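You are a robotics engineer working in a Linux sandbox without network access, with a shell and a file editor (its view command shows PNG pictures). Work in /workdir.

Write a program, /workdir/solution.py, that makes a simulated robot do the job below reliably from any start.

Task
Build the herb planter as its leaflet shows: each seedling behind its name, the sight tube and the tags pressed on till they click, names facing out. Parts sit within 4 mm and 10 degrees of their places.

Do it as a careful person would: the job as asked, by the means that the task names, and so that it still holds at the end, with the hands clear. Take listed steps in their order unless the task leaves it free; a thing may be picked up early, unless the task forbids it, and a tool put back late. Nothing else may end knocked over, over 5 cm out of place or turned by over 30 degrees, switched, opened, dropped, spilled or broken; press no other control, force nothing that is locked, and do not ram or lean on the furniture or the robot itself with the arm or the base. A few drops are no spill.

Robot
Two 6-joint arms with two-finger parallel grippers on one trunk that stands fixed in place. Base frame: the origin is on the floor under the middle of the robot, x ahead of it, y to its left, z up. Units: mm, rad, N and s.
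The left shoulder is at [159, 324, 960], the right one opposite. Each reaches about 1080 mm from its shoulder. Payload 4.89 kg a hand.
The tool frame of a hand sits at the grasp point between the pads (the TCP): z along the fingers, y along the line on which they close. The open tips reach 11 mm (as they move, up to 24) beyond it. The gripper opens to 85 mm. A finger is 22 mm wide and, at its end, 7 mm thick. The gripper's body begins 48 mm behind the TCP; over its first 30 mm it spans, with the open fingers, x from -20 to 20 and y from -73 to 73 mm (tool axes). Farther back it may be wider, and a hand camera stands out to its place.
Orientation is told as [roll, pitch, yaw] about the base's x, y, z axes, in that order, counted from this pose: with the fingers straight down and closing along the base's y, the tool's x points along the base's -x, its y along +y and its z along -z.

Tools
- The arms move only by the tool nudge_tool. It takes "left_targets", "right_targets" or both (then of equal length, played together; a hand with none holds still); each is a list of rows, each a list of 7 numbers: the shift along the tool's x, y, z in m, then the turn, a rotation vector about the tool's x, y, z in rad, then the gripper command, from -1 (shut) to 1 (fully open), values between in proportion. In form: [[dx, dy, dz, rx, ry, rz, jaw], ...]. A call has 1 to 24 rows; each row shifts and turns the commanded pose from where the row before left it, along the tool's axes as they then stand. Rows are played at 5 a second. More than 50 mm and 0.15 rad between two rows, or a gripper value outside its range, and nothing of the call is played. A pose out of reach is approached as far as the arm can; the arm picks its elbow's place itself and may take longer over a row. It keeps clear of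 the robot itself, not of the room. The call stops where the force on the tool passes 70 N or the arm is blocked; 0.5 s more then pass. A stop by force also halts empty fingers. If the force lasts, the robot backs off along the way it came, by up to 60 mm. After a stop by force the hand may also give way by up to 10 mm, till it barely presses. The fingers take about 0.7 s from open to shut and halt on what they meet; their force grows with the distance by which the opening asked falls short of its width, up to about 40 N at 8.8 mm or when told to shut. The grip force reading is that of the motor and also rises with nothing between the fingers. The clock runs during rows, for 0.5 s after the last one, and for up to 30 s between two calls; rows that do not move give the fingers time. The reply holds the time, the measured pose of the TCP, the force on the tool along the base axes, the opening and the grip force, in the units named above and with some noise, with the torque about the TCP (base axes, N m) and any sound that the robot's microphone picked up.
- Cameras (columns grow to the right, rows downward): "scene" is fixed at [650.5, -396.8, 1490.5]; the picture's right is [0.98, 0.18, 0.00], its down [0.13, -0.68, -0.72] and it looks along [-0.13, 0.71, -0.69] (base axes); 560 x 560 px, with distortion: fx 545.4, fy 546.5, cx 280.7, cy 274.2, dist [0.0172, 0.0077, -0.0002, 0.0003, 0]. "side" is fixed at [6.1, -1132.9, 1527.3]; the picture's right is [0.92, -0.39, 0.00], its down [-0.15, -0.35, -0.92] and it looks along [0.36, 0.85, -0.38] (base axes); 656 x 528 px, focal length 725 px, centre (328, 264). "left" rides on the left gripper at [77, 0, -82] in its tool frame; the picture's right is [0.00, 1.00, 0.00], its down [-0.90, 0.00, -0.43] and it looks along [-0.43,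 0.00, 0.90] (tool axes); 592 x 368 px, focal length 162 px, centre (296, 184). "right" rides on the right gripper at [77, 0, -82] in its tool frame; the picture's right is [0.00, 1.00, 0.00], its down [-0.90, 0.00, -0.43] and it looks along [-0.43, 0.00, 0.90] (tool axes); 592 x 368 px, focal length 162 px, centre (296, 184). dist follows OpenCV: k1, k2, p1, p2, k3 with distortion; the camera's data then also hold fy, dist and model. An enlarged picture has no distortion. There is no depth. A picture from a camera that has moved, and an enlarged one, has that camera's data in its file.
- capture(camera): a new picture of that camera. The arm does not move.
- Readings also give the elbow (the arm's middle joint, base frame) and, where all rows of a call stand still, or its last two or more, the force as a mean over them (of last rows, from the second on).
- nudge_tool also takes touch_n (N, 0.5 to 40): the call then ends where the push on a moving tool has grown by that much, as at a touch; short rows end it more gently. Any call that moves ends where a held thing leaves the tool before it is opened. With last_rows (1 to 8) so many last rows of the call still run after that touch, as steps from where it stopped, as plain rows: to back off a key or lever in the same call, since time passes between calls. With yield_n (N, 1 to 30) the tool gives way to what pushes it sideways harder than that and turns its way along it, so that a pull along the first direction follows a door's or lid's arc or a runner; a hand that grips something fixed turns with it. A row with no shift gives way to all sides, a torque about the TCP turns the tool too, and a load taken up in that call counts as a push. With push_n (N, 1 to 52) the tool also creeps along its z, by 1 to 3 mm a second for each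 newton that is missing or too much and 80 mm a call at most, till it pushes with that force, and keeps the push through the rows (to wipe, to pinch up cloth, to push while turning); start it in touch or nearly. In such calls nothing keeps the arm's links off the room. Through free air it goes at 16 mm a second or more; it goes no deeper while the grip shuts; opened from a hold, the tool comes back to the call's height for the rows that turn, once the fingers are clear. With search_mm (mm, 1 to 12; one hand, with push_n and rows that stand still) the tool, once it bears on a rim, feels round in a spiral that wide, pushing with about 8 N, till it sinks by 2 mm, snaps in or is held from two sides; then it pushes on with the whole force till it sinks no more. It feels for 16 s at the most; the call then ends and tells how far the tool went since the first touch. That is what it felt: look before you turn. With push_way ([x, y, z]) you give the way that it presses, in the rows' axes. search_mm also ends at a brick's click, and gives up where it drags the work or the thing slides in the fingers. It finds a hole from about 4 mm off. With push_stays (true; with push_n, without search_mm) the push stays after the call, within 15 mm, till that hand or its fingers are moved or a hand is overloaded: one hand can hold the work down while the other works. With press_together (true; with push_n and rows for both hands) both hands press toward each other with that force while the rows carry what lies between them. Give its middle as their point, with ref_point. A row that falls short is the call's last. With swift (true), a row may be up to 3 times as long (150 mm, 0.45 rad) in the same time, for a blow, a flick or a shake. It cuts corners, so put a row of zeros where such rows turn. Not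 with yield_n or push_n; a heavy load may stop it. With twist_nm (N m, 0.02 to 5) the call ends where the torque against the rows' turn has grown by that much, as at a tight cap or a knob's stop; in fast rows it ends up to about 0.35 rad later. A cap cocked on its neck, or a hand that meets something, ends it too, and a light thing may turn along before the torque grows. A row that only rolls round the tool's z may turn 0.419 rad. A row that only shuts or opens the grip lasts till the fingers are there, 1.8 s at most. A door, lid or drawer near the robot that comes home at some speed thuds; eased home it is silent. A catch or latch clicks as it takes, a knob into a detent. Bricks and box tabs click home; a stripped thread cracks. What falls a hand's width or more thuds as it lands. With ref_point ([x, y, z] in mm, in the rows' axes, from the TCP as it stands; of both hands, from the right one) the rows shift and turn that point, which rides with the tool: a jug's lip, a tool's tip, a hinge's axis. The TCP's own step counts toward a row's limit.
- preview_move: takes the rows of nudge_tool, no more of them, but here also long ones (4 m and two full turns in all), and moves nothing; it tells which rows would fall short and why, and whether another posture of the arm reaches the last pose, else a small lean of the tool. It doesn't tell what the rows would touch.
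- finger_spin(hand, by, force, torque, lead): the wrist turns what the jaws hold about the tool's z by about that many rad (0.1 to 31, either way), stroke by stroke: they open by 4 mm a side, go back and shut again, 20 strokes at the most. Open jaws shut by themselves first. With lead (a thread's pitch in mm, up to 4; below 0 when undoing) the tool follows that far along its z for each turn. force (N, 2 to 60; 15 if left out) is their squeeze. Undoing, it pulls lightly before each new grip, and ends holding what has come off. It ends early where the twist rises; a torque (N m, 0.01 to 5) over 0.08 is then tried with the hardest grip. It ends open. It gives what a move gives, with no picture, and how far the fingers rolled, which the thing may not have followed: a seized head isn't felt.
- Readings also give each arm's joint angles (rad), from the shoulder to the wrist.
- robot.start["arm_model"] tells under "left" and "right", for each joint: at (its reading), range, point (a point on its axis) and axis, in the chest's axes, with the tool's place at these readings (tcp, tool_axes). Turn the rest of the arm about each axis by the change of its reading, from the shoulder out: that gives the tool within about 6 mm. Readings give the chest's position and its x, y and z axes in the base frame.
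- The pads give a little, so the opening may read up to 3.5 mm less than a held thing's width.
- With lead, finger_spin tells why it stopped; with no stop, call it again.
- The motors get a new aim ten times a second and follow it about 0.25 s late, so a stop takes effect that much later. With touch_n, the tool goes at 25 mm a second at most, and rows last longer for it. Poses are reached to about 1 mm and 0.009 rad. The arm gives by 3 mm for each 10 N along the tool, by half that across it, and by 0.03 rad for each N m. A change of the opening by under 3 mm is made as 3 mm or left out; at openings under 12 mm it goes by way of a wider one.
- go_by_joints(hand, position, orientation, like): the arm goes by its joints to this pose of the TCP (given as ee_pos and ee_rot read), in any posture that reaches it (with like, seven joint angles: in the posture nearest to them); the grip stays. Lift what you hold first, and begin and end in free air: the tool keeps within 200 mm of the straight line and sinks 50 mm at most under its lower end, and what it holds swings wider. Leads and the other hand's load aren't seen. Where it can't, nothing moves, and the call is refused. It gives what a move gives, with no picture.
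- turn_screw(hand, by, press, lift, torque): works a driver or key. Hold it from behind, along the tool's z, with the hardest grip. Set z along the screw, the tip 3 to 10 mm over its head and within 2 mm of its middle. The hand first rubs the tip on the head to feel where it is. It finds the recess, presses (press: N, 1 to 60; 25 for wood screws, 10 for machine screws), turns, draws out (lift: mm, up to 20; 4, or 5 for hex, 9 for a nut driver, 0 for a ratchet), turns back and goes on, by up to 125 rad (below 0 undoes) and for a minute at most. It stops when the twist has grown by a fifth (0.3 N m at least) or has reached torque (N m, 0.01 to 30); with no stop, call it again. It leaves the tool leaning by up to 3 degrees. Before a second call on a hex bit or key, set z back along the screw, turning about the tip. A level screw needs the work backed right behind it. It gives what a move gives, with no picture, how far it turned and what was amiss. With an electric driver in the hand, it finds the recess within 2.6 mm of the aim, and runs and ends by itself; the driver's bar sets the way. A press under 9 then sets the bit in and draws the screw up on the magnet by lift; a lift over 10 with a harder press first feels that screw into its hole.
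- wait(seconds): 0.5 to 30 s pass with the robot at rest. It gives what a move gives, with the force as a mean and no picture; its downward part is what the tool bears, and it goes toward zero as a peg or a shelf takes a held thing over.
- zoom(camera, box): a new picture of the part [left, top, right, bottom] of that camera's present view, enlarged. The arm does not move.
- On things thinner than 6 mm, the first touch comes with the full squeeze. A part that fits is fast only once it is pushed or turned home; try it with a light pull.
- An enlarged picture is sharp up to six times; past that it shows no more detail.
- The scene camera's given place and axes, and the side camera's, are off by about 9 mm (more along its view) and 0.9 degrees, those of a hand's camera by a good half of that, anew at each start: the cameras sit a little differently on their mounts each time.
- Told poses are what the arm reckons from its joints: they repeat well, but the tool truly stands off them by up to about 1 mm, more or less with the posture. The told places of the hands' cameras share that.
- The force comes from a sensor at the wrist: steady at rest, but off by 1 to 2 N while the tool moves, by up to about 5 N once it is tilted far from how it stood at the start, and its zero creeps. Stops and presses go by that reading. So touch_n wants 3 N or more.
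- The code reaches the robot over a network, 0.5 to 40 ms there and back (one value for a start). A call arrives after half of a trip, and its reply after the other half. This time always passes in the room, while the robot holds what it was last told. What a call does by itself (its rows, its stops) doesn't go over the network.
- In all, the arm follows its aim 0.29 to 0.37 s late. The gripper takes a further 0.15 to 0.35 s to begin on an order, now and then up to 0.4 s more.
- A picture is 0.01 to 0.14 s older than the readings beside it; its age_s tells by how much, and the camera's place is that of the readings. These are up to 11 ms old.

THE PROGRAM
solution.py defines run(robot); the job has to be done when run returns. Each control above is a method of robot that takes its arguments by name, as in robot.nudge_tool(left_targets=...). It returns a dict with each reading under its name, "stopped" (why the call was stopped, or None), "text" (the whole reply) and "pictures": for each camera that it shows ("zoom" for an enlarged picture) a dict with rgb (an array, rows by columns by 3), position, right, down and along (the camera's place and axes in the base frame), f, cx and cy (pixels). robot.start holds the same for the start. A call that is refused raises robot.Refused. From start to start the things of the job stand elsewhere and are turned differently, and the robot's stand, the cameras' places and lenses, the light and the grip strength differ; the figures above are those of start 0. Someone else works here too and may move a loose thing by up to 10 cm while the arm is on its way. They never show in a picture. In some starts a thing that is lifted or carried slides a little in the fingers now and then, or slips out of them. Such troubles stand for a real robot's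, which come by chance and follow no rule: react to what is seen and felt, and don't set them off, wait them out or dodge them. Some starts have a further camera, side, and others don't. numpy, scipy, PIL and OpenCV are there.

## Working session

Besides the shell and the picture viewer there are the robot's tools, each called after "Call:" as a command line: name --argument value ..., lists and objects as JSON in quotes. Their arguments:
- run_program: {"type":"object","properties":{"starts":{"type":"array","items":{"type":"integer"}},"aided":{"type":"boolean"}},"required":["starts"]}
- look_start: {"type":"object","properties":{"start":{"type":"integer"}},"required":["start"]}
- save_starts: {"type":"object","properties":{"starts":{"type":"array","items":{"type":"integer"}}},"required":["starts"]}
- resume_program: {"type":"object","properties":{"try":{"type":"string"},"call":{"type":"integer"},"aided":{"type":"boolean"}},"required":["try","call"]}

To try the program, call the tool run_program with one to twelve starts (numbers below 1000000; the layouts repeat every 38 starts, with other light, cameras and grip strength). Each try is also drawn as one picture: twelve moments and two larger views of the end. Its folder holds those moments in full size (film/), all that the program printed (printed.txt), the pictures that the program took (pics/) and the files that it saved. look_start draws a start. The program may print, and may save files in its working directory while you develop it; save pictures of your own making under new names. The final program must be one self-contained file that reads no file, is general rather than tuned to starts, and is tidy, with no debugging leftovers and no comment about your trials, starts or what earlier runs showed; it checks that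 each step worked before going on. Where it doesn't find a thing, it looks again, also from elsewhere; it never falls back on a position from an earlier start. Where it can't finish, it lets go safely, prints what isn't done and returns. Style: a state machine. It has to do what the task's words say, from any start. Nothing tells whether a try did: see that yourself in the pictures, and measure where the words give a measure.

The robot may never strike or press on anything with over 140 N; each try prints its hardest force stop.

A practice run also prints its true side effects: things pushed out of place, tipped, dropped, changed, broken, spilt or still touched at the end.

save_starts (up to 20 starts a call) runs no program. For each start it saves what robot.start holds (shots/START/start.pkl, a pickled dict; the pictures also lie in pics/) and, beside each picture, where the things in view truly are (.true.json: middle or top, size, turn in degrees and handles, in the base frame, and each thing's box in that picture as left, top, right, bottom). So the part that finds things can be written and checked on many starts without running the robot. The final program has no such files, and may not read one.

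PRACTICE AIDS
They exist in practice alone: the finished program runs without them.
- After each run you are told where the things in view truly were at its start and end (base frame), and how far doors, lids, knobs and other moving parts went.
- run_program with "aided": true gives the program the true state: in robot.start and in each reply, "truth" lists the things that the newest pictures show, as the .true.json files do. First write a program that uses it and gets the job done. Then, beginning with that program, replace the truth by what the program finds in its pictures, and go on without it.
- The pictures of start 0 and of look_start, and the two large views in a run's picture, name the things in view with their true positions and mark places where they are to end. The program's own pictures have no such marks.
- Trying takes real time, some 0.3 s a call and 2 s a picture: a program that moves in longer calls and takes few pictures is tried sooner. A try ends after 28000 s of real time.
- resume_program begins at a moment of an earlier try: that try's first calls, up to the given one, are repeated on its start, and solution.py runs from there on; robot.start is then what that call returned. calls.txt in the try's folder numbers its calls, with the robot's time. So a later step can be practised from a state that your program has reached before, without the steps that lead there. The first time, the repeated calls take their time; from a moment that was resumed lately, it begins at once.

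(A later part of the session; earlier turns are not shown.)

```bash
cd /workdir && cat src/a_geom.py src/b_kit.py
```

```text
import functools
import itertools

import cv2
import numpy as np
from scipy import ndimage
from scipy.spatial import cKDTree
from scipy.spatial.transform import Rotation

# ------------------------------------------------------------------ geometry
# Lengths are in mm and angles in rad. A pose is a 4 x 4 matrix.

rad = np.radians
UP = np.array([0.0, 0.0, 1.0])


def shift(x=0.0, y=0.0, z=0.0):
    pose = np.eye(4)
    pose[:3, 3] = x, y, z
    return pose


def spin(x=0.0, y=0.0, z=0.0):
    """The pose that turns by the rotation vector (x, y, z)."""
    pose = np.eye(4)
    pose[:3, :3] = cv2.Rodrigues(np.array([x, y, z], float))[0]
    return pose


def inverse(pose):
    back = np.eye(4)
    back[:3, :3] = pose[:3, :3].T
    back[:3, 3] = -pose[:3, 3] @ pose[:3, :3]
    return back


def apply(pose, points):
    return np.asarray(points, float) @ pose[:3, :3].T + pose[:3, 3]


def heading(vector):
    return float(np.arctan2(vector[1], vector[0]))


def wrap(angle):
    return (angle + np.pi) % (2 * np.pi) - np.pi


def rotation_vector(pose):
    return Rotation.from_matrix(pose[:3, :3]).as_rotvec()


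def angle_between(a, b):
    return float(np.arccos(np.clip(np.dot(a, b), -1, 1)))


def circle(radius, z, x=0.0, y=0.0, count=48):
    a = np.linspace(0, 2 * np.pi, count, endpoint=False)
    return np.stack([x + radius * np.cos(a), y + radius * np.sin(a), np.full(count, float(z))], 1)


class Round:
    """A convex solid of revolution, given by the (radius, z) corners of its profile."""

    def __init__(self, colour, *profile, x=0.0):
        self.colour, self.x = colour, x
        self.vertices = np.vstack([circle(r, z, x) for r, z in profile])
        self.radius = max(r for r, _ in profile)
        self.low, self.high = profile[0][1], profile[-1][1]

    def skin(self):
        levels = np.linspace(self.low, self.high, int((self.high - self.low) / 20) + 2)
        return np.vstack([circle(self.radius, z, self.x, count=10) for z in levels])

    def distance(self, p):
        side = np.hypot(p[:, 0] - self.x, p[:, 1]) - self.radius
        end = np.maximum(self.low - p[:, 2], p[:, 2] - self.high)
        return np.minimum(np.maximum(side, end), 0) + np.hypot(np.maximum(side, 0), np.maximum(end, 0))


class Block:
    """A box, given by its ranges along x, y and z."""

    def __init__(self, colour, *ranges):
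        self.colour = colour
        self.vertices = np.array(list(itertools.product(*ranges)), float)
        self.middle, self.half = np.mean(ranges, 1), np.ptp(ranges, axis=1) / 2

    def skin(self):
        return self.middle + list(itertools.product(*(np.linspace(-h, h, int(h / 10) + 2) for h in self.half)))

    def distance(self, p):
        d = np.abs(p - self.middle) - self.half
        return np.minimum(d.max(1), 0) + np.linalg.norm(np.maximum(d, 0), axis=1)




class Flat:
    """A convex patch of print, given by its (x, y) corners."""

    def __init__(self, colour, *corners):
        self.colour, self.vertices = colour, np.c_[np.array(corners, float), np.zeros(len(corners))]

    def skin(self):
        return self.vertices
# ------------------------------------------------------------------- the kit
# A part's frame lies in the middle of its foot, with z up. On the trough and the
# deck x points to the float's end; the shelf and the names are on the -y side.

STATIONS = (-94.0, -28.0, 38.0)     # pegs and holes along the trough
GAUGE = 102.0                       # the float's ring and the deck's bushing
SHELF_PEGS = -55.3
HERBS = ("basil", "coriander", "chive")
TAGS = ("purple tag", "green tag", "yellow tag")
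FOLIAGE = Round(None, (8, 55), (22, 72), (22, 102))


class Shape:
    """What a kind of part looks like and how it can rest on the table."""

    def __init__(self, pieces, rims=(), holes=(), lying=(), round_=True, body=None):
        self.pieces = pieces        # convex solids; those with no colour only hide things
        self.body = body or pieces  # convex solids that the robot can bump into
        self.rims = rims            # further convex outlines that show from above, by their corners
        self.holes = np.array(holes, float).reshape(-1, 3)
        self.lying = [rad(a) for a in lying]
        self.round = round_
        self.solid = np.vstack([p.vertices for p in pieces if p.colour])
        self.middle = np.array([0, 0, self.solid[:, 2].max() / 2])
        corners = np.vstack([p.vertices for p in pieces])
        self.extent = np.linalg.norm(corners - self.middle, axis=1).max()
        self.colour = next(p.colour for p in pieces if p.colour)
        self.skin = np.vstack([p.skin() for p in self.body])

    def resting(self, x, y, level, yaw=0.0, tip=0.0):
        """The pose with the middle over (x, y), tipped about its x, lying on that level."""
        pose = shift(x, y) @ spin(z=yaw) @ spin(x=tip) @ shift(*-self.middle)
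        return shift(z=level - apply(pose, self.solid)[:, 2].min()) @ pose


def make_shapes():
    opening = np.array([(-131.5, -31.5, 63.5), (131.5, -31.5, 63.5), (131.5, 31.5, 63.5), (-131.5, 31.5, 63.5)])
    shelf = Block("teal", (-122.1, 65.8), (-67.8, -34.7), (0, 8))
    walls = [Block(None, (-134.7, 134.7), side, (0, 63.5)) for side in ((-34.7, -31.5), (31.5, 34.7))] \
        + [Block(None, end, (-34.7, 34.7), (0, 63.5)) for end in ((-134.7, -131.5), (131.5, 134.7))]
    pegs = [np.vstack([circle(3.8, foot, x, y), circle(3.8, top - 0.9, x, y), circle(2.9, top, x, y)])
            for x in STATIONS for y, foot, top in ((0, 7.8, 25), (SHELF_PEGS, 8, 20))]
    pegs += [peg[-48:] for peg in pegs] + [circle(13.6, 14, GAUGE), circle(17, 14, GAUGE)]
    seedling = Shape([Round("dark", (15.5, 0), (17.8, 11), (17.8, 55)), FOLIAGE], rims=[circle(17.8, 55)], lying=[90])
    shapes = {
        "trough": Shape([Block("teal", (-134.7, 134.7), (-34.7, 34.7), (0, 63.5)), shelf],
                        rims=[opening, *pegs], round_=False, body=walls + [shelf]),
        "deck": Shape([Block("wood", (-130.9, 130.9), (-30.9, 30.9), (0, 13.3)),
                       Round(None, (8.5, 13.3), (8.5, 22.3), x=GAUGE)],
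                      rims=[circle(22.4, 13.3, x) for x in STATIONS] + [circle(8.5, 22.3, GAUGE), circle(5.3, 22.3, GAUGE)],
                      holes=[(x, 0, 5) for x in STATIONS], round_=False),
        "wick": Shape([Round("dark", (10.9, 0), (10.9, 24.9))], rims=[circle(4.4, 24.9), circle(10.9, 24.9)], lying=[90]),
        "float": Shape([Round("red", (3.3, 20.3), (3.3, 84.5)), Round("white", (13, 0), (13, 20.3))], lying=[90, 98.5]),
        "tube": Shape([Round("dark", (13.4, 0), (13.4, 9.3)), Round("dark", (12.2, 40.4), (12.2, 45.8))],
                      rims=[circle(13.4, 9.3), circle(12.2, 45.8)], lying=[91.7], body=[Round(None, (13.4, 0), (13.4, 45.8))]),
        "pot": Shape([Round("clay", (20.8, 0), (22.5, 39.1)), Round("clay", (25.9, 39.1), (25.9, 49.7))],
                     rims=[circle(18.65, 49.7), circle(25.9, 49.7)], lying=[82.6]),
    }
    shapes.update({herb: seedling for herb in HERBS})
    for tag in TAGS:
        colour = tag.split()[0]
        shapes[tag] = Shape([Round(colour, (9.5, 0), (9.5, 14.2)), Block(colour, (-24.5, 24.5), (-2.3, 2.3), (14.5, 33.8))],
                            lying=[108], round_=False)
    return shapes


SHAPES = make_shapes()
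KIT = {"wick": 3, "float": 1, "deck": 1, "tube": 1, "pot": 3, **{kind: 1 for kind in HERBS + TAGS}}


class Part:
    def __init__(self, kind, pose, score=1.0):
        self.kind, self.shape, self.pose, self.score = kind, SHAPES[kind], pose, score

    @property
    def middle(self):
        return apply(self.pose, self.shape.middle)

    @property
    def upright(self):
        return self.pose[2, 2] > 0.9

    def distance(self, points):
        local = apply(inverse(self.pose), points)
        return np.min([piece.distance(local) for piece in self.shape.pieces], 0)

    def gap(self, points):
        local = apply(inverse(self.pose), points)
        return np.min([piece.distance(local) for piece in self.shape.body], 0)


# ------------------------------------------------------------------ the hand

TOOL_DOWN = np.diag([-1.0, 1.0, -1.0, 1.0])
CAMERA_IN_TOOL = np.array([[0, -0.9024, -0.431, 77], [1, 0, 0, 0], [0, -0.431, 0.9024, -82], [0, 0, 0, 1]])
CAMERA_SIZE = np.array([592.0, 368.0])
CAMERA_FOCUS = 161.6
FULL_OPENING = 85.0


def tip_reach(opening):
    """How far the fingertips reach beyond the TCP; they swing on links."""
    return np.sqrt(57.5 ** 2 - (opening / 2 - 5.7) ** 2) - 33.2


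def finger_links(opening):
    """The bars of one finger as (y, z) of both ends, half thickness and half width."""
    y, tip = opening / 2, tip_reach(opening)
    knuckle = np.interp(opening, (0, 36, 60, 85), (56.6, 62, 64, 63.7)), np.interp(opening, (0, 85), (-63, -89))
    return [((y + 3.5, tip - 3.5), (y + 3.5, tip - 36), 3.5, 11),
            ((y + 10, tip - 10), (y + 10, tip - 40), 3.5, 7),
            ((y + 8.5, tip - 45), (y + 27, tip - 51), 6, 14),
            ((y + 27, tip - 51), knuckle, 6, 14),
            ((y + 8.5, tip - 45), (13.3, -79), 6, 19.5)]


def hand_solids(opening):
    """Convex pieces of the fingers and the palm in the tool's frame."""
    solids = [Block(None, (-20, 20), (-30, 30), (-75, -48)).vertices]
    for *ends, thick, wide in finger_links(opening):
        bar = np.array([(x, y + dy, z + dz) for y, z in ends for x in (-wide, wide)
                        for dy in (-thick, thick) for dz in (-thick, thick)])
        solids += [bar, bar * (1, -1, 1)]
    return solids




@functools.lru_cache(None)
def hand_balls(opening):
    """Rows of (x, y, z, radius) that fill the gripper and its camera, in the tool's frame."""
    balls = [(x, opening / 2 + y, tip_reach(opening), 0) for x in (-11, 11) for y in (0, 7)]
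    for start, end, thick, wide in finger_links(opening):
        along = np.linspace(start, end, int(np.hypot(*np.subtract(end, start)) / (1.8 * thick)) + 2)
        across = np.linspace(thick - wide, wide - thick, int((wide - thick) / (1.1 * thick)) + 2)
        balls += [(x, y, z, thick) for y, z in along for x in across]
    balls += [(0, 12, -66, 20), (0, 15, -100, 32), (-43, 7, -95, 16), (-43, 7, -110, 16)]
    balls += [(x, -y, z, r) for x, y, z, r in balls]
    return np.array(balls + [(0, 0, -122, 40), (50, 0, -112, 13), (77, 0, -100, 21)], float)
```

```bash
cd /workdir && cat src/c_vision.py
```

```text
# -------------------------------------------------------------------- seeing

def ramp(value, zero, one):
    return np.clip((value - zero) / (one - zero), 0, 1)


# How much a pixel looks like a colour, from log(R/G), log(B/G) and the log of its
# brightness, all taken relative to the table top.
COLOURS = {
    "teal": lambda r, b, l: ramp(r, -0.03, -0.12) * ramp(b, -0.42, -0.28) * ramp(b, 0.6, 0.4),
    "green": lambda r, b, l: ramp(r, -0.04, -0.16) * ramp(b, -0.2, -0.36),
    "blue": lambda r, b, l: ramp(r, -0.05, -0.2) * ramp(b, 0.3, 0.5),
    "wood": lambda r, b, l: ramp(b, -0.16, -0.28) * ramp(b, -0.72, -0.58) * ramp(r, 0.03, 0.1) * ramp(r, 0.55, 0.42)
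    * ramp(l, -1.7, -1.2),
    "yellow": lambda r, b, l: ramp(b, -0.48, -0.64) * ramp(r, -0.12, 0) * ramp(r, 0.5, 0.38) * ramp(l, -1.7, -1.3),
    "purple": lambda r, b, l: ramp(r, 0.13, 0.27) * ramp(b, 0.04, 0.18) * ramp(l, -2.4, -1.9),
    "clay": lambda r, b, l: ramp(r, 0.38, 0.58) * ramp(b, 0.05, -0.2),
    "red": lambda r, b, l: ramp(r, 0.35, 0.7) * ramp(b + 0.1 * r, -0.36, -0.22) * ramp(b, 0.25, 0.1),
    "dark": lambda r, b, l: ramp(l, -0.7, -1.25) * ramp(r, -0.16, -0.02) * ramp(r, 0.55, 0.38),
    "pale": lambda r, b, l: ramp(np.abs(r - 0.04), 0.2, 0.12) * ramp(np.abs(b), 0.27, 0.17) * ramp(l, -1.2, -0.85),
    "print": lambda r, b, l: np.max([ramp(l, -0.8, -1.2), ramp(r, -0.03, -0.15), ramp(b, -0.2, -0.4)], 0),
}
SEEN = 0.4      # a part is there if this share of its edges shows


def sample(image, pixels):
    """Bilinear samples of an image at an array of (column, row) places."""
    flat = pixels.reshape(-1, 2).astype(np.float32)
    padded = np.vstack([flat, np.zeros((-len(flat) % 512, 2), np.float32)]).reshape(-1, 512, 2)
    values = cv2.remap(image, padded, None, cv2.INTER_LINEAR, borderMode=cv2.BORDER_REPLICATE)
    return values.reshape(-1, *image.shape[2:])[:len(flat)].reshape(pixels.shape[:-1] + image.shape[2:])


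class Camera:
    """What is learnt about the hand camera: its place on the mount and its colour cast."""

    def __init__(self):
        self.mount = np.eye(4)
        self.white = np.ones(3)


class View:
    """One picture of the hand camera."""

    def __init__(self, picture, camera, opening):
        self.camera, self.opening = camera, opening
        self.rgb = cv2.GaussianBlur(picture["rgb"].astype(np.float32), (0, 0), 0.7)
        self.size = np.array(self.rgb.shape[1::-1])
        self.focus, self.centre = picture["f"], np.array([picture["cx"], picture["cy"]]) - 0.5
        self.told = shift(*picture["position"])
        axes = np.stack([picture["right"], picture["down"], picture["along"]], 1)
        self.told[:3, :3] = Rotation.from_matrix(axes).as_matrix()
        self.tool = self.told @ inverse(CAMERA_IN_TOOL)
        self.tints, self.fingers = {}, None

    def log(self):
        return np.log(cv2.GaussianBlur(self.rgb, (0, 0), 0.5) / self.camera.white + 0.04).astype(np.float32)

    @property
    def pose(self):
        return self.told @ self.camera.mount

    def project(self, points):
        """The pixels of points and how many pixels a millimetre takes there."""
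        local = apply(inverse(self.pose), points)
        scale = self.focus / np.maximum(local[..., 2], 5.0)
        return local[..., :2] * scale[..., None] + self.centre, scale

    def ground(self, pixels, level):
        """Where the rays of pixels meet a level."""
        pose = self.pose
        rays = np.c_[(pixels - self.centre) / self.focus, np.ones(len(pixels))] @ pose[:3, :3].T
        return pose[:3, 3] + rays * ((level - pose[2, 3]) / np.minimum(rays[:, 2:], -1e-3))

    def tint(self, colour):
        if colour not in self.tints:
            red, green, blue = self.log.transpose(2, 0, 1)
            self.tints[colour] = COLOURS[colour](red - green, blue - green, np.log(np.exp(self.log).mean(2)))
        return self.tints[colour]

    def cover(self, solids, grow=0.0):
        """A mask of convex solids, each given by its vertices, grown by some millimetres."""
        mask = np.zeros(self.rgb.shape[:2], np.uint8)
        for vertices in solids:
            pixels, scale = self.project(vertices)
            if scale.min() < self.focus / 6:
                hull = cv2.convexHull(np.round(np.clip(pixels, -9000, 9000)).astype(np.int32))
                cv2.fillConvexPoly(mask, hull, 1)
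                if grow:
                    cv2.polylines(mask, [hull], True, 1, int(np.clip(2 * grow * scale.min(), 1, 60)))
        return mask

    def shows(self, pixels):
        """Which pixels lie in the picture, clear of the fingers."""
        if self.fingers is None:
            self.fingers = self.cover([apply(self.tool, solid) for solid in hand_solids(self.opening)], 1.0)
        inside = ((pixels > 3) & (pixels < self.size - 4)).all(-1)
        index = np.clip(np.round(pixels), 0, self.size - 1).astype(int)
        return inside & (self.fingers[index[..., 1], index[..., 0]] == 0)

    def sees(self, points, others):
        """Which points have none of some parts between them and the camera."""
        toward = self.pose[:3, 3] - points
        toward /= np.linalg.norm(toward, axis=1, keepdims=True)
        rays = (points[:, None] + np.arange(4, 170, 4.0)[:, None] * toward[:, None]).reshape(-1, 3)
        hit = np.zeros(len(rays), bool)
        for other in others:
            near = ((rays - other.middle) ** 2).sum(1) < (other.shape.extent + 2) ** 2
            if near.any():
                hit[near] |= other.gap(rays[near]) < 1.2
        return ~hit.reshape(len(points), -1).any(1)


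def trace(view, vertices, pose, spacing):
    """Points along the outline of a convex solid, in its own frame, and their outward normals in the picture."""
    pixels, scale = view.project(apply(pose, vertices))
    start = cv2.convexHull(pixels.astype(np.float32), returnPoints=False)[:, 0]
    end = np.roll(start, -1)
    sides = pixels[end] - pixels[start]
    lengths = np.maximum(np.linalg.norm(sides, axis=1), 1e-9)
    way = np.r_[0, np.cumsum(lengths)]
    marks = np.linspace(0, way[-1], int(np.clip(way[-1] / max(spacing * scale.mean(), 2), 16, 300)), endpoint=False)
    side = np.searchsorted(way, marks, "right") - 1
    share = ((marks - way[side]) / lengths[side])[:, None]
    normals = sides[side][:, ::-1] * (1, -1) / lengths[side][:, None]
    return vertices[start[side]] * (1 - share) + vertices[end[side]] * share, normals


def outlines(view, shape, pose, spacing, rims=False, others=()):
    """The visible edges of a shape, as a list of (points, normals, colour inside or None)."""
    edges = []
    eye = apply(inverse(pose), view.pose[:3, 3])
    sources = [(piece, piece.vertices) for piece in shape.pieces if piece.colour]
    if rims:
        sources += [(None, rim) for rim in shape.rims if eye[2] > rim[0, 2] + 20]
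    for piece, vertices in sources:
        points, normals = trace(view, vertices, pose, spacing)
        keep = np.ones(len(points), bool)
        pixels = view.project(apply(pose, points))[0]
        for other in shape.pieces:
            in_front = np.linalg.norm(other.vertices.mean(0) - eye) < np.linalg.norm(vertices.mean(0) - eye)
            if other is not piece and (other.colour == piece.colour or in_front if piece else other is FOLIAGE):
                hull = cv2.convexHull(view.project(apply(pose, other.vertices))[0].astype(np.float32))[:, 0]
                sides = np.roll(hull, -1, 0) - hull
                offsets = pixels[:, None] - hull
                depth = (sides[:, 0] * offsets[..., 1] - sides[:, 1] * offsets[..., 0])
                keep &= (depth / np.maximum(np.linalg.norm(sides, axis=1), 1e-9)).min(1) < -1.5
        screens = [*others, Part("trough", pose)] if shape is SHAPES["trough"] and not piece else others
        keep &= ((pixels > -60) & (pixels < view.size + 60)).all(1) | (not rims)
        if len(screens) and keep.any():
            keep[keep] = view.sees(apply(pose, points[keep]), screens)
        if keep.any():
            colour = piece.colour if piece and piece.colour in COLOURS else None
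            edges.append((points[keep], normals[keep], colour))
    return edges


def match(view, shape, pose, offsets, slack, others=()):
    """How well the shape's outline borders its colour when shifted by each offset; nan where it isn't in view."""
    total, seen, count = np.zeros(len(offsets)), np.zeros(len(offsets)), 0
    for points, normals, colour in outlines(view, shape, pose, max(3.0, shape.extent / 12), False, others):
        if colour:
            pixels, scale = view.project(apply(pose, points) + offsets[:, None])
            step = normals * np.maximum(slack * scale, 1.5)[..., None]
            inner = normals * np.maximum(min(slack, 2.2) * scale, 1.5)[..., None] if shape.extent < 100 else step
            visible = view.shows(pixels + step) & view.shows(pixels - inner)
            tint = view.tint(colour)
            total += ((sample(tint, pixels - inner) - sample(tint, pixels + step)) * visible).sum(1)
            seen += visible.sum(1)
            count += len(points)
    score = total / np.maximum(seen, 1)
    if len(shape.holes) and not len(others):
        pixels = view.project(apply(pose, shape.holes) + offsets[:, None])[0]
        score -= (sample(view.tint(shape.colour), pixels) * view.shows(pixels)).mean(1) / 2
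    return np.where(seen > max(0.4 * count, 6), score, np.nan)


def edge_count(view, shape, pose, offsets, slack, spacing, others=()):
    """For each offset: how many points on the shape's edges lie on an edge in the picture, and how many are in view."""
    total, seen = np.zeros(len(offsets)), np.zeros(len(offsets))
    for points, normals, colour in outlines(view, shape, pose, spacing, True, others):
        pixels, scale = view.project(apply(pose, points) + offsets[:, None])
        step = normals * np.maximum(slack * scale, 1.2)[..., None]
        visible = view.shows(pixels + step) & view.shows(pixels - step)
        jump = sample(view.log, pixels + step) - sample(view.log, pixels - step)
        edge = ramp(np.linalg.norm(jump, axis=2), 0.08, 0.5)
        if colour:
            inside = sample(view.tint(colour), pixels - 2.5 * step)
            if colour == "dark":        # a glossy black may shine, but stays darker than the table
                inside = np.maximum(inside, ramp(jump.mean(2), 0.25, 0.5))
            edge *= 0.2 + 0.8 * inside
        total += (edge * visible).sum(1)
        seen += visible.sum(1)
    return total, seen


def sharpness(view, shape, pose, offsets, slack, others=()):
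    """Like match, but finer: the share of all of the shape's edges that lie on an edge in the picture."""
    total, seen = edge_count(view, shape, pose, offsets, slack, min(3.0, shape.extent / 15), others)
    return np.where(seen >= 12, total / np.maximum(seen, max(0.8 * seen.max(), 1)), np.nan)


def grid(radius, step):
    line = np.arange(-round(radius / step), round(radius / step) + 1) * step
    return np.array([(x, y, 0.0) for x in line for y in line])


def search(views, shape, poses, offsets, slack, others=()):
    """The best of some poses, each tried at all offsets, and its score: the mean of its best views."""
    best = (-1.0, poses[0])
    for pose in poses:
        scores = np.array([(match if slack > 1 else sharpness)(view, shape, pose, offsets, slack, others) for view in views])
        ranked = -np.sort(-scores, 0)[:3]
        count = np.isfinite(ranked).sum(0)
        doubt = np.where(count < min(2, len(views)), 0.15, 0.0)
        score = np.nansum(ranked, 0) / np.maximum(count, 1) - doubt
        index = score.argmax()
        if score[index] > best[0]:
            best = (score[index], shift(*offsets[index]) @ pose)
    return best


def evidence(views, part, others=()):
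    """The share of a part's edges that the pictures show where its pose puts them."""
    return search(views, part.shape, [part.pose], np.zeros((1, 3)), 0.8, others)[0]


def find_edges(view, part, reach, others):
    """Pairs each outline point with the clearest edge within reach mm across it."""
    found = []
    spacing, others = min(2.5, part.shape.extent / 25), [other for other in others if other is not part]
    for points, normals, colour in outlines(view, part.shape, part.pose, spacing, reach <= 1.5, others):
        pixels, scale = view.project(apply(part.pose, points))
        margin = normals * (0.6 * scale[:, None] + 1)
        keep = view.shows(pixels + margin) & view.shows(pixels - margin)
        if keep.sum() < 3 or (colour is None and reach > 1.5):
            continue
        points, normals, pixels, scale = points[keep], normals[keep], pixels[keep], scale[keep]
        half = int(np.clip(2 * reach * np.median(scale), 3, 90))
        steps = np.arange(-half - 6, half + 7) / 2
        line = pixels[:, None] + normals[:, None] * steps[:, None]
        profile = sample(view.rgb, line) / view.camera.white
        slope = np.linalg.norm(profile[:, 8:-4] - profile[:, 4:-8], axis=2)
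        contrast = slope / (np.linalg.norm(profile[:, 8:-4] + profile[:, 4:-8], axis=2) / 2 + 0.15)
        border = np.ones(slope.shape)
        if colour:
            tint = sample(view.tint(colour), line)
            border = np.clip(tint[:, :-12] - tint[:, 12:] if reach > 1.5 else 0.3 + tint[:, :-12], 0.02, 1)
        peak = np.zeros(slope.shape, bool)
        peak[:, 1:-1] = (slope[:, 1:-1] >= slope[:, :-2]) & (slope[:, 1:-1] > slope[:, 2:])
        merit = np.sqrt(contrast) * border * peak * view.shows(line[:, 6:-6]) * (1 - 0.3 * np.abs(steps[6:-6]) / steps[-7])
        rows, index = np.arange(len(points)), np.clip(merit.argmax(1), 1, slope.shape[1] - 2)
        before, top, after = (slope[rows, index + k] for k in (-1, 0, 1))
        fine = np.clip((before - after) / (2 * np.minimum(before - 2 * top + after, -1e-6)), -0.5, 0.5)
        targets = pixels + normals * (steps[6:-6][index] + fine / 2)[:, None]
        weights = ramp(contrast[rows, index], 0.025, 0.12) * ramp(border[rows, index], 0.05, 0.5) * (merit.max(1) > 0)
        found.append((points, normals, targets, weights, np.full(len(points), colour is not None)))
    return [np.concatenate(column) for column in zip(*found)]


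def fit(views, parts, place, spread, reaches, others=()):
    """Fits outlines to edges. place(x) sets the poses from the unknowns x, whose likely sizes are spread.

    Returns x and the share of the coloured outline that lies on an edge in the end."""
    spread = np.asarray(spread, float)
    x, share = np.zeros(len(spread)), 0.0
    place(x)
    for reach in reaches:
        pairs = [(view, part, find_edges(view, part, reach, others)) for view in views for part in parts]
        pairs = [pair for pair in pairs if pair[2]]
        if not pairs:
            return x, 0.0
        weights, coloured = (np.concatenate([edges[k] for _, _, edges in pairs]) for k in (3, 4))

        def errors(values):
            place(values)
            rows = []
            for view, part, (points, normals, targets, _, _) in pairs:
                pixels, scale = view.project(apply(part.pose, points))
                rows.append(((pixels - targets) * normals).sum(1) / scale)
            return np.concatenate(rows)

        error = errors(x)
        slopes = np.stack([(errors(x + 1e-3 * spread * e) - error) / 1e-3 for e in np.eye(len(x))], 1)
        change = np.zeros(len(x))
        for width in reach * np.array([1.0, 0.6, 0.4, 0.25, 0.25]):
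            trust = 0.5 * weights / (1 + ((error + slopes @ change) / width) ** 2) ** 2
            weighted = slopes.T * trust
            change = -np.linalg.solve(weighted @ slopes + np.eye(len(x)), weighted @ error + x / spread)
        x = x + change * spread
        share = float(((np.abs(errors(x)) < 0.7) & (weights > 0.3))[coloured].mean()) if coloured.any() else 0.0
    return x, share


def turn_about(part, pose, dx, dy, dz=0.0, yaw=0.0):
    """A pose shifted in the base frame and turned about the upright through the part's middle."""
    middle = apply(pose, part.shape.middle)
    return shift(*(middle + (dx, dy, dz))) @ spin(z=yaw) @ shift(*-middle) @ pose


def refine(views, part, others=(), reaches=(3, 2, 1.2, 1.0), rise=0.01):
    """Fits a resting part's place and heading, and its height if it may rise; returns the share of outline found."""
    start = part.pose

    def place(x):
        part.pose = turn_about(part, start, *x)

    turns = not (part.shape.round and part.upright)
    return fit(views, [part], place, (10, 10, rise, 0.3 if turns else 1e-6), reaches, others)[1]


def calibrate(views, camera, parts, level):
    """Finds the camera's place on its mount and the table's height from views of the same parts."""
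    starts = [part.pose for part in parts]

    def place(x):
        camera.mount = shift(*x[:3]) @ spin(*x[3:6])
        for k, (part, start) in enumerate(zip(parts, starts)):
            dx, dy, yaw = x[7 + 3 * k:10 + 3 * k]
            part.pose = turn_about(part, start, dx, dy, x[6], yaw)

    spread = [6] * 3 + [0.015] * 3 + [3] + [20, 20, 0.1] * len(parts)
    x, share = fit(views, parts, place, spread, (20, 14, 9, 6, 4, 2.5, 1.5, 1.2, 1.0, 1.0), parts)
    return level + x[6], share




def track(views, part, others, radius=8, turn=10, rise=0.01):
    """Finds a part again close to where it is thought to be; tells whether it is there."""
    others = [other for other in others if other is not part]
    count = 0 if part.shape.round and part.upright else int(np.ceil(rad(turn) * part.shape.extent / 1.5))
    poses = [turn_about(part, part.pose, 0, 0, 0, rad(turn) * k / max(count, 1)) for k in range(-count, count + 1)]
    found = Part(part.kind, search(views, part.shape, poses, grid(radius, 0.8), 0.8, others)[1])
    refine(views, found, others, (1.3, 1.0, 0.8), rise)
    part.score = evidence(views, found, others)
    if part.score > SEEN:
        part.pose = found.pose
    return part.score > SEEN


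def in_hand(view, part, held, others):
    """Where a part sits in the fingers, as its pose in the tool's frame; None if that isn't seen.

    It was last known at held, and may have slid or swung between the pads since; the less, the likelier."""
    tool = view.tool
    others = [other for other in others if other is not part]
    pivot = tool @ shift(z=tip_reach(view.opening) - 8)
    down = np.cross(tool[:3, 1], np.cross(-UP, tool[:3, 1]))
    slides = np.array([(side, across, depth) for side in (0, -0.7, 0.7) for across in np.arange(-4, 4.1, 0.8)
                       for depth in np.arange(-2.4, 15, 0.8)])
    offsets = slides @ [tool[:3, 1], np.cross(tool[:3, 1], down), down]
    expected = max(edge_count(view, part.shape, tool @ held, np.zeros((1, 3)), 0.5, 1.5, others)[1][0], 25)
    best, start = -np.inf, None
    for angle in (0, -2, 2, -4, 4, -7, 7, -10, 10, -14, 14, -19, 19):
        pose = pivot @ spin(y=rad(angle)) @ inverse(pivot) @ tool @ held
        total, seen = edge_count(view, part.shape, pose, offsets, 0.5, 1.5, others)
        change = np.linalg.norm(slides * (1, 1.5, 1), axis=1) + 0.7 * abs(angle)
        merits = total / np.maximum(seen, 0.9 * expected) - 0.045 * np.sqrt(change)
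        if merits.max() > best:
            best, start = merits.max(), shift(*offsets[merits.argmax()]) @ pose
    found = Part(part.kind, None)

    def place(x):
        found.pose = shift(z=x[0]) @ pivot @ shift(x[1], x[2]) @ spin(*x[3:]) @ inverse(pivot) @ start

    fit([view], [found], place, (1.5, 0.25, 0.7, 0.002, 0.02, 0.002), (1.3, 1.0, 0.8), others)
    part.score = evidence([view], found, others)
    return inverse(tool) @ found.pose if part.score > SEEN else None


def lettering(view, tag):
    """Which face of a tag the camera sees, -1 or 1 along its y, and how much of it is white print."""
    eye = apply(inverse(tag.pose), view.pose[:3, 3])
    face = np.sign(eye[1])
    x, z = np.meshgrid(np.arange(-18, 18, 0.3), np.arange(18, 30, 0.3))
    pixels = view.project(apply(tag.pose, np.stack([x, np.full(x.shape, 2.3 * face), z], -1)))[0]
    weakest = (sample(view.rgb, pixels) / view.camera.white).min(-1).astype(np.float32) + 0.05
    ground = cv2.morphologyEx(weakest, cv2.MORPH_OPEN, np.ones((13, 13)))
    seen = view.shows(pixels)
    if seen.mean() < 0.5 or abs(eye[1]) < 0.25 * np.linalg.norm(eye):
        return face, None
    return face, float((weakest / ground > 1.3)[seen].mean())
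```

```bash
cd /workdir && cat src/d_survey.py src/e_arm.py
```

```text
# ------------------------------------------------------------- the work place

NEXT_DOOR = 692.0   # this far from the table's left edge, beyond a tape, another kit begins
SHEET = Block(None, (-5, 302), (-213, 213), (-6, 2))
SHEET_STAND = Block(None, (15, 250), (-213, 213), (0, 30))
SHEET_SLOPE = spin(y=rad(-62))
SHAPES["leaflet"] = Shape([    # the planter from above, its shelf, and the planter from the front
    Flat("print", (36, -191), (82, -191), (82, -11), (36, -11)),
    Flat("print", (12, -146), (36, -146), (36, -19), (12, -19)),
    Flat("print", (62, 162), (75, 150), (58, 40), (27, 41), (14, 50), (14, 82), (25, 160)),
], round_=False)


class Room:
    """The table, the walls behind and beside it, and the leaflet on its stand."""

    def __init__(self, front, left, level):
        self.front, self.left, self.level = front, left, level
        self.leaflet = shift(front + 400, left - 345, level)    # the middle of its lower edge
        self.headroom = 78.0                                    # the height kept over the other kit

    def distance(self, points):
        local = apply(inverse(self.leaflet), points)
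        sheet = SHEET.distance(apply(inverse(SHEET_SLOPE), local))
        mount = np.hypot(np.maximum(points[:, 0] - 215, 0), np.maximum(points[:, 2] - 810, 0))
        next_door = np.hypot(np.maximum(points[:, 1] - self.left + NEXT_DOOR, 0),
                             np.maximum(points[:, 2] - self.level - self.headroom, 0))
        return np.min([sheet, SHEET_STAND.distance(local), mount, next_door,
                       self.left + 12 - points[:, 1], self.front + 680 - points[:, 0]], 0)

    def holds(self, points, margin=0.0):
        """Which points lie over the kit's part of the table, off the leaflet."""
        points = np.atleast_2d(points)
        x, y = points[:, 0] - self.front, self.left - points[:, 1]
        local = apply(inverse(self.leaflet), points)
        under_leaflet = (local[:, 0] > -margin) & (np.abs(local[:, 1]) < 205 + margin)
        return (x > margin) & (x < 540 - margin) & (y > margin) & (y < 700 - margin) & ~under_leaflet


def plan_view(view, image, xs, ys, level):
    """An image as it lies on a level, rows along x and columns along y; nan where it isn't seen."""
    x, y = np.meshgrid(xs, ys, indexing="ij")
    pixels = view.project(np.stack([x, y, np.full(x.shape, level)], -1))[0]
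    seen = view.shows(pixels)
    values = sample(image, pixels)
    return np.where(seen if values.ndim == 2 else seen[..., None], values, np.nan)


def find_table(view, level):
    """The table's front and left edges from its wooden border; also sets the camera's white."""
    top = plan_view(view, view.rgb, np.arange(480, 700, 5), np.arange(-100, 500, 5), level)
    view.camera.white = np.nanpercentile(top.reshape(-1, 3), 65, axis=0)
    xs, ys = np.arange(200, 900, 2.0), np.arange(-200, 950, 2.0)
    wood = np.nan_to_num(plan_view(view, view.tint("wood"), xs, ys, level))
    pale = np.nan_to_num(plan_view(view, view.tint("pale"), xs, ys, level))
    ahead = (ys > -100) & (ys < 480)
    border, inside = wood[:, ahead].mean(1), pale[:, ahead].mean(1)
    rows = range(8, len(xs) - 130)
    merits = [border[i - 6:i].mean() + inside[i:i + 20].mean() - inside[i - 6:i].mean() for i in rows]
    row = rows[int(np.argmax(merits))]
    border = wood[row:row + 130].mean(0)
    columns = range(int(np.searchsorted(ys, 400)), len(ys) - 8)
    contrasts = [border[i:i + 5].mean() - border[i - 8:i - 1].mean() for i in columns]
    column = columns[int(np.argmax(contrasts))]
    if max(merits) < 0.9 or max(contrasts) < 0.15:
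        return None
    return Room(xs[row] - 15, ys[column] + 14, level)


def find_leaflet(views, room):
    """Places the leaflet by the drawings along its lower edge; tells whether they were seen."""
    poses = [room.leaflet @ spin(z=rad(a)) @ SHEET_SLOPE for a in range(-6, 7, 2)]
    score, pose = search(views, SHAPES["leaflet"], poses, grid(90, 5), 4.0)
    sheet = Part("leaflet", pose)
    refine(views, sheet, (), (6, 4, 2.5, 1.6))
    if score > 0.24:
        room.leaflet = sheet.pose @ inverse(SHEET_SLOPE)
    return score > 0.24


def seeds(views, room, colour, height, size):
    """Places on the table where a patch of a colour, at least size mm thick, is seen."""
    places = []
    for view in views:
        scale = view.focus / (view.pose[2, 3] - room.level)
        mask = (view.tint(colour) > 0.5).astype(np.uint8)
        depth = cv2.distanceTransform(mask, cv2.DIST_L2, 3)
        window = int(12 * scale) * 2 + 1
        tops = (depth >= ndimage.maximum_filter(depth, window)) & (depth > size * scale / 2)
        pixels = np.argwhere(tops)[:, ::-1].astype(float)
        pixels = pixels[view.shows(pixels)]
        points = view.ground(pixels, room.level + height)
        places += list(points[room.holds(points, -10)])
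    kept = []
    for place in places:
        if all(np.linalg.norm(place - other) > 12 for other in kept):
            kept.append(place)
    return kept


def find_board(views, room, kind):
    """The trough or the deck: the biggest patch of its colour, then its outline, either way round."""
    shape = SHAPES[kind]
    xs, ys = room.front + np.arange(18, 400, 3.0), room.left - np.arange(18, 690, 3.0)
    level = room.level + shape.middle[2]
    layers = np.nan_to_num([plan_view(view, view.tint(shape.colour), xs, ys, level) for view in views])
    mask = ndimage.binary_closing(layers.max(0) > 0.5, iterations=2)
    mask = ndimage.binary_opening(ndimage.binary_fill_holes(mask), iterations=4)
    labels, count = ndimage.label(mask)
    if not count:
        return None
    cells = np.argwhere(labels == 1 + np.bincount(labels.ravel())[1:].argmax())
    points = np.c_[xs[cells[:, 0]], ys[cells[:, 1]]]
    x, y = points.mean(0)
    yaw = heading(np.linalg.svd(points - (x, y), full_matrices=False)[2][0])
    ways = []
    for half in (0, np.pi):
        poses = [shape.resting(x, y, room.level, yaw + half + rad(a)) for a in (-6, -3, 0, 3, 6)]
        score, pose = search(views, shape, poses, grid(32, 4), 5.0)
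        way = Part(kind, pose)
        refine(views, way, (), (6, 4, 2.5, 1.3, 1.0))
        way.score = score + evidence(views, way)
        if score > 0.35:
            ways.append(way)
    return max(ways, key=lambda way: way.score, default=None)


def attitudes(shape, place, level, lying):
    """The poses that a part may rest in at a place: standing, or on its side."""
    if not lying:
        return [shape.resting(*place[:2], level, yaw) for yaw in ([0] if shape.round else np.arange(12) * np.pi / 12)]
    return [shape.resting(*place[:2], level, yaw, tip) for yaw in np.arange(18) * np.pi / 9 for tip in shape.lying]


def locate(views, room, kind, place, lying, radius=21):
    """The best fitting part of a kind near a place."""
    shape = SHAPES[kind]
    near = [view for view in views if view.shows(view.project(np.array([*place[:2], room.level + 15]))[0])]
    if not near:
        return None
    score, pose = search(near, shape, attitudes(shape, place, room.level, lying), grid(radius, 3), 2.5)
    if score < 0.25:
        return None
    part = Part(kind, pose)
    turns = (0,) if shape.round and not lying else (-8, -4, 0, 4, 8)
    poses = [turn_about(part, pose, 0, 0, 0, rad(a)) for a in turns]
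    part.score, part.pose = search(near, shape, poses, grid(3, 1), 1.6)
    return part


def foliage(views, part):
    """How much purple leaf, green, and broad green leaf a seedling shows, as shares of its crown's outline."""
    shares = []
    for view in views:
        crown = apply(part.pose, np.vstack([circle(13, 72), circle(15, 98)]))
        pixels, scale = view.project(crown)
        if view.shows(pixels).mean() > 0.9:
            zone = view.cover([crown]) > 0
            green = (view.tint("green") > 0.5).astype(np.uint8)
            lit = green & (view.rgb[..., 1] > 0.5 * view.camera.white[1])
            shares.append([view.tint("purple")[zone].mean(), green[zone].mean(), lit[zone].mean()])
    return np.median(shares, 0) if shares else np.zeros(3)


SEEDS = {"wick": (13, 10), "tube": (20, 4), "float": (50, 3), "pot": (35, 8), "seedling": (28, 12), "tag": (12, 3)}


def find_parts(views, room, wanted, fixed):
    """Looks for the wanted numbers of parts of each kind, off the fixed parts."""
    def candidates(kind, lying):
        family = "seedling" if kind in HERBS else kind.split()[-1]
        height, size = SEEDS[family]
        places = seeds(views, room, SHAPES[kind].colour, min(height, 15) if lying else height, size)
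        places = [p for p in places if all(other.distance(p[None])[0] > 0 for other in fixed)]
        if lying:
            places = [p for p in places if all(other.score < 0.7 or other.distance(p[None])[0] > 3 for other in taken)]
        parts = [locate(views, room, kind, place, lying, 30 if family in ("seedling", "float", "pot") else 21)
                 for place in places]
        return [part for part in parts if part and part.score > 0.42 and room.holds(part.middle)[0]]

    def choose(pool):
        chosen, left = [], dict(counts)
        for part in sorted(pool, key=lambda p: -p.score):
            core = apply(part.pose, part.shape.solid * (0.6, 0.6, 1))
            if left[part.kind] and all(other.distance(core).min() > 0 and np.linalg.norm(other.middle - part.middle) > 20
                                       for other in chosen + list(fixed)):
                chosen.append(part)
                left[part.kind] -= 1
        return chosen

    herbs = [herb for herb in HERBS if wanted.get(herb)]
    counts = {kind: count for kind, count in wanted.items() if count and kind not in HERBS and kind != "deck"}
    if herbs:
        counts[herbs[0]] = len(herbs)
    pool = [part for kind in counts for part in candidates(kind, False)]
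    taken = choose(pool)
    for kind, count in counts.items():
        if sum(part.kind == kind and part.score > 0.7 for part in taken) < count or kind in TAGS + ("tube",):
            pool += candidates(kind, True)
    taken = choose(pool)
    for part in taken:
        refine(views, part, taken + list(fixed))
    name_seedlings(views, [part for part in taken if part.kind in HERBS], herbs)
    return taken


def name_seedlings(views, seedlings, herbs):
    """Basil is purple, coriander has broad light leaves and chives have thin dark ones."""
    merits = []
    for seedling in seedlings:
        purple, green, broad = foliage(views, seedling)
        merits.append({"basil": 2 * purple - green, "coriander": green / 2 + 2 * (broad - 0.2),
                       "chive": green / 2 - 2 * (broad - 0.2)})
    names = max(itertools.permutations(herbs, len(seedlings)), key=lambda order: sum(m[h] for m, h in zip(merits, order)))
    for seedling, name in zip(seedlings, names):
        seedling.kind = name
# ------------------------------------------------------------------- the arm
# The left arm does all the work. Its joints are, from the shoulder out: swing,
# upper arm, elbow, wrist pitch, wrist side and roll.

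ARM_BASE = np.array([60.0, 420.0, 960.0])
UPPER_ARM, FOREARM, WRIST, HAND = 425.0, 392.0, 100.0, 242.1
JOINT_RANGES = np.array([(-1.6, 1.6), (-1.55, 1.85), (0.25, 2.75), (-1.05, 4.65), (0.35, 2.8), (-2.95, 2.95)])


def arm_frames(joints):
    """For rows of joint angles: the tool's poses, and the arm's points and directions."""
    swing, upper, elbow, pitch, side, roll = (column[:, None] for column in np.atleast_2d(joints).T)
    ahead = np.c_[np.cos(swing), -np.sin(swing), 0 * swing]
    left = np.c_[np.sin(swing), np.cos(swing), 0 * swing]
    knee = ARM_BASE - 7 * left + UPPER_ARM * (np.sin(upper) * ahead + np.cos(upper) * UP)
    wrist = knee + FOREARM * (np.sin(upper + elbow) * ahead + np.cos(upper + elbow) * UP)
    link = np.cos(upper + elbow - pitch) * ahead - np.sin(upper + elbow - pitch) * UP
    z = np.sin(side) * np.cross(left, link) - np.cos(side) * left
    x = np.sin(roll) * np.cross(z, link) - np.cos(roll) * link
    centre = wrist - 127 * left + WRIST * link
    tools = np.tile(np.eye(4), (len(z), 1, 1))
    tools[:, :3] = np.stack([x, np.cross(z, x), z, centre + HAND * z], 2)
    return tools, (knee, wrist, centre, left, link, z)


def joints_for(tools):
    """The joint angles for an array of tool poses; nan where a pose is out of reach."""
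    tools = np.reshape(tools, (-1, 4, 4))
    x, z = tools[:, :3, 0], tools[:, :3, 2]
    centre = tools[:, :3, 3] - HAND * z - ARM_BASE
    with np.errstate(invalid="ignore", divide="ignore"):
        swing = -np.arctan2(centre[:, 1], centre[:, 0]) - np.arcsin(134 / np.hypot(centre[:, 0], centre[:, 1]))
        ahead = np.c_[np.cos(swing), -np.sin(swing), 0 * swing]
        left = np.c_[np.sin(swing), np.cos(swing), 0 * swing]
        link = np.cross(z, left)
        link /= np.linalg.norm(link, axis=1, keepdims=True)
        wrist = centre - WRIST * link
        out, up = (wrist * ahead).sum(1), wrist[:, 2]
        elbow = np.arccos((out ** 2 + up ** 2 - UPPER_ARM ** 2 - FOREARM ** 2) / (2 * UPPER_ARM * FOREARM))
        upper = np.arctan2(out, up) - np.arctan2(FOREARM * np.sin(elbow), UPPER_ARM + FOREARM * np.cos(elbow))
        pitch = upper + elbow - np.arctan2(-link[:, 2], (link * ahead).sum(1))
        side = np.arccos(np.clip(-(z * left).sum(1), -1, 1))
        roll = np.arctan2((x * np.cross(z, link)).sum(1), -(x * link).sum(1))
        joints = np.c_[swing, upper, elbow, pitch, side, roll]
        joints[~((joints > JOINT_RANGES[:, 0]) & (joints < JOINT_RANGES[:, 1])).all(1)] = np.nan
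    return joints


def arm_balls(joints):
    """For rows of joint angles: the middles of balls that fill the arm, and their radii."""
    knee, wrist, centre, left, link, z = arm_frames(joints)[1]
    balls = [(knee - way * left, 58) for way in (20, 80, 140)]
    balls += [(knee + share * (wrist - knee), 50) for share in np.linspace(0.15, 0.9, 8)]
    balls += [(wrist, 71)] + [(wrist - way * left, 45) for way in (45, 85, 127)]
    balls += [(centre - way * link, 43) for way in (-10, 50, 110)]
    balls += [(centre + way * z, 43) for way in (-20, 40, 80)]
    return np.stack([middle for middle, _ in balls], 1), np.array([radius for _, radius in balls])


class Arm:
    """Moves the left hand through tool poses and keeps the newest readings."""

    def __init__(self, robot):
        self.robot, self.reading = robot, robot.start
        self.opening = FULL_OPENING

    def tool(self, hand="left"):
        pose = shift(*self.reading[hand + "_ee_pos"])
        pose[:3, :3] = Rotation.from_euler("xyz", self.reading[hand + "_ee_rot"]).as_matrix()
        return pose @ TOOL_DOWN

    @property
    def joints(self):
        return np.delete(self.reading["left_joint angles"], 2)

    @property
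    def width(self):
        return float(self.reading["left_opening"])

    @property
    def clicked(self):
        sounds = [line for line in self.reading["text"].splitlines() if line.startswith("heard")]
        return any("snap" in line or "click" in line for line in sounds)

    def play(self, poses, hand="left", **options):
        """Runs through poses that lie a row apart; returns why that was stopped, or None."""
        jaw = 2 * self.opening / FULL_OPENING - 1 if hand == "left" else 1.0
        for first in range(0, len(poses), 24):
            chain = [self.tool(hand), *poses[first:first + 24]]
            steps = [inverse(a) @ b for a, b in zip(chain, chain[1:])]
            rows = [[*(step[:3, 3] / 1000).tolist(), *rotation_vector(step).tolist(), jaw] for step in steps]
            self.reading = self.robot.nudge_tool(**{hand + "_targets": rows}, **options)
            if self.reading["stopped"]:
                return self.reading["stopped"]
        return None

    def line(self, goal, step=30.0, hand="left", **options):
        """Goes straight to a pose, step mm a row."""
        return self.play(line_between(self.tool(hand), goal, step), hand, **options)

    def settle(self, goal):
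        """Takes out what is left of the way to a near pose."""
        for _ in range(3):
            rest = inverse(self.tool()) @ goal
            if np.linalg.norm(rest[:3, 3]) < 0.2 and np.linalg.norm(rotation_vector(rest)) < 0.002:
                break
            self.play(line_between(self.tool(), goal, 10.0) + [goal])

    def grip(self, opening):
        self.opening = float(np.clip(opening, 0, FULL_OPENING))
        self.play([self.tool()] * 3)

    def rest(self, seconds=0.5):
        self.reading = self.robot.wait(seconds=seconds)


def line_between(start, goal, step):
    """Poses along the straight way from one pose to another, the last included."""
    way, turn = goal[:3, 3] - start[:3, 3], rotation_vector(inverse(start) @ goal)
    count = int(max(np.linalg.norm(way) / step, np.linalg.norm(turn) / (0.003 * step))) + 1
    return [shift(*way * share) @ start @ spin(*turn * share) for share in np.arange(1, count + 1) / count]


def swing_between(start, goal):
    """Joint angles along the straight way in joint space, a row apart, gentle at both ends."""
    tools = arm_frames(np.linspace(start, goal, 12))[0]
    steps = np.linalg.inv(tools[:-1]) @ tools[1:]
    way = np.linalg.norm(steps[:, :3, 3], axis=1).max() * 11
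    turn = Rotation.from_matrix(steps[:, :3, :3]).magnitude().max() * 11
    count = int(max(way / 42, turn / 0.13)) + 1
    shares = np.cumsum([0.5] + [1.0] * (count - 1) + [0.5]) / count
    return start + shares[:, None] * (goal - start)
```

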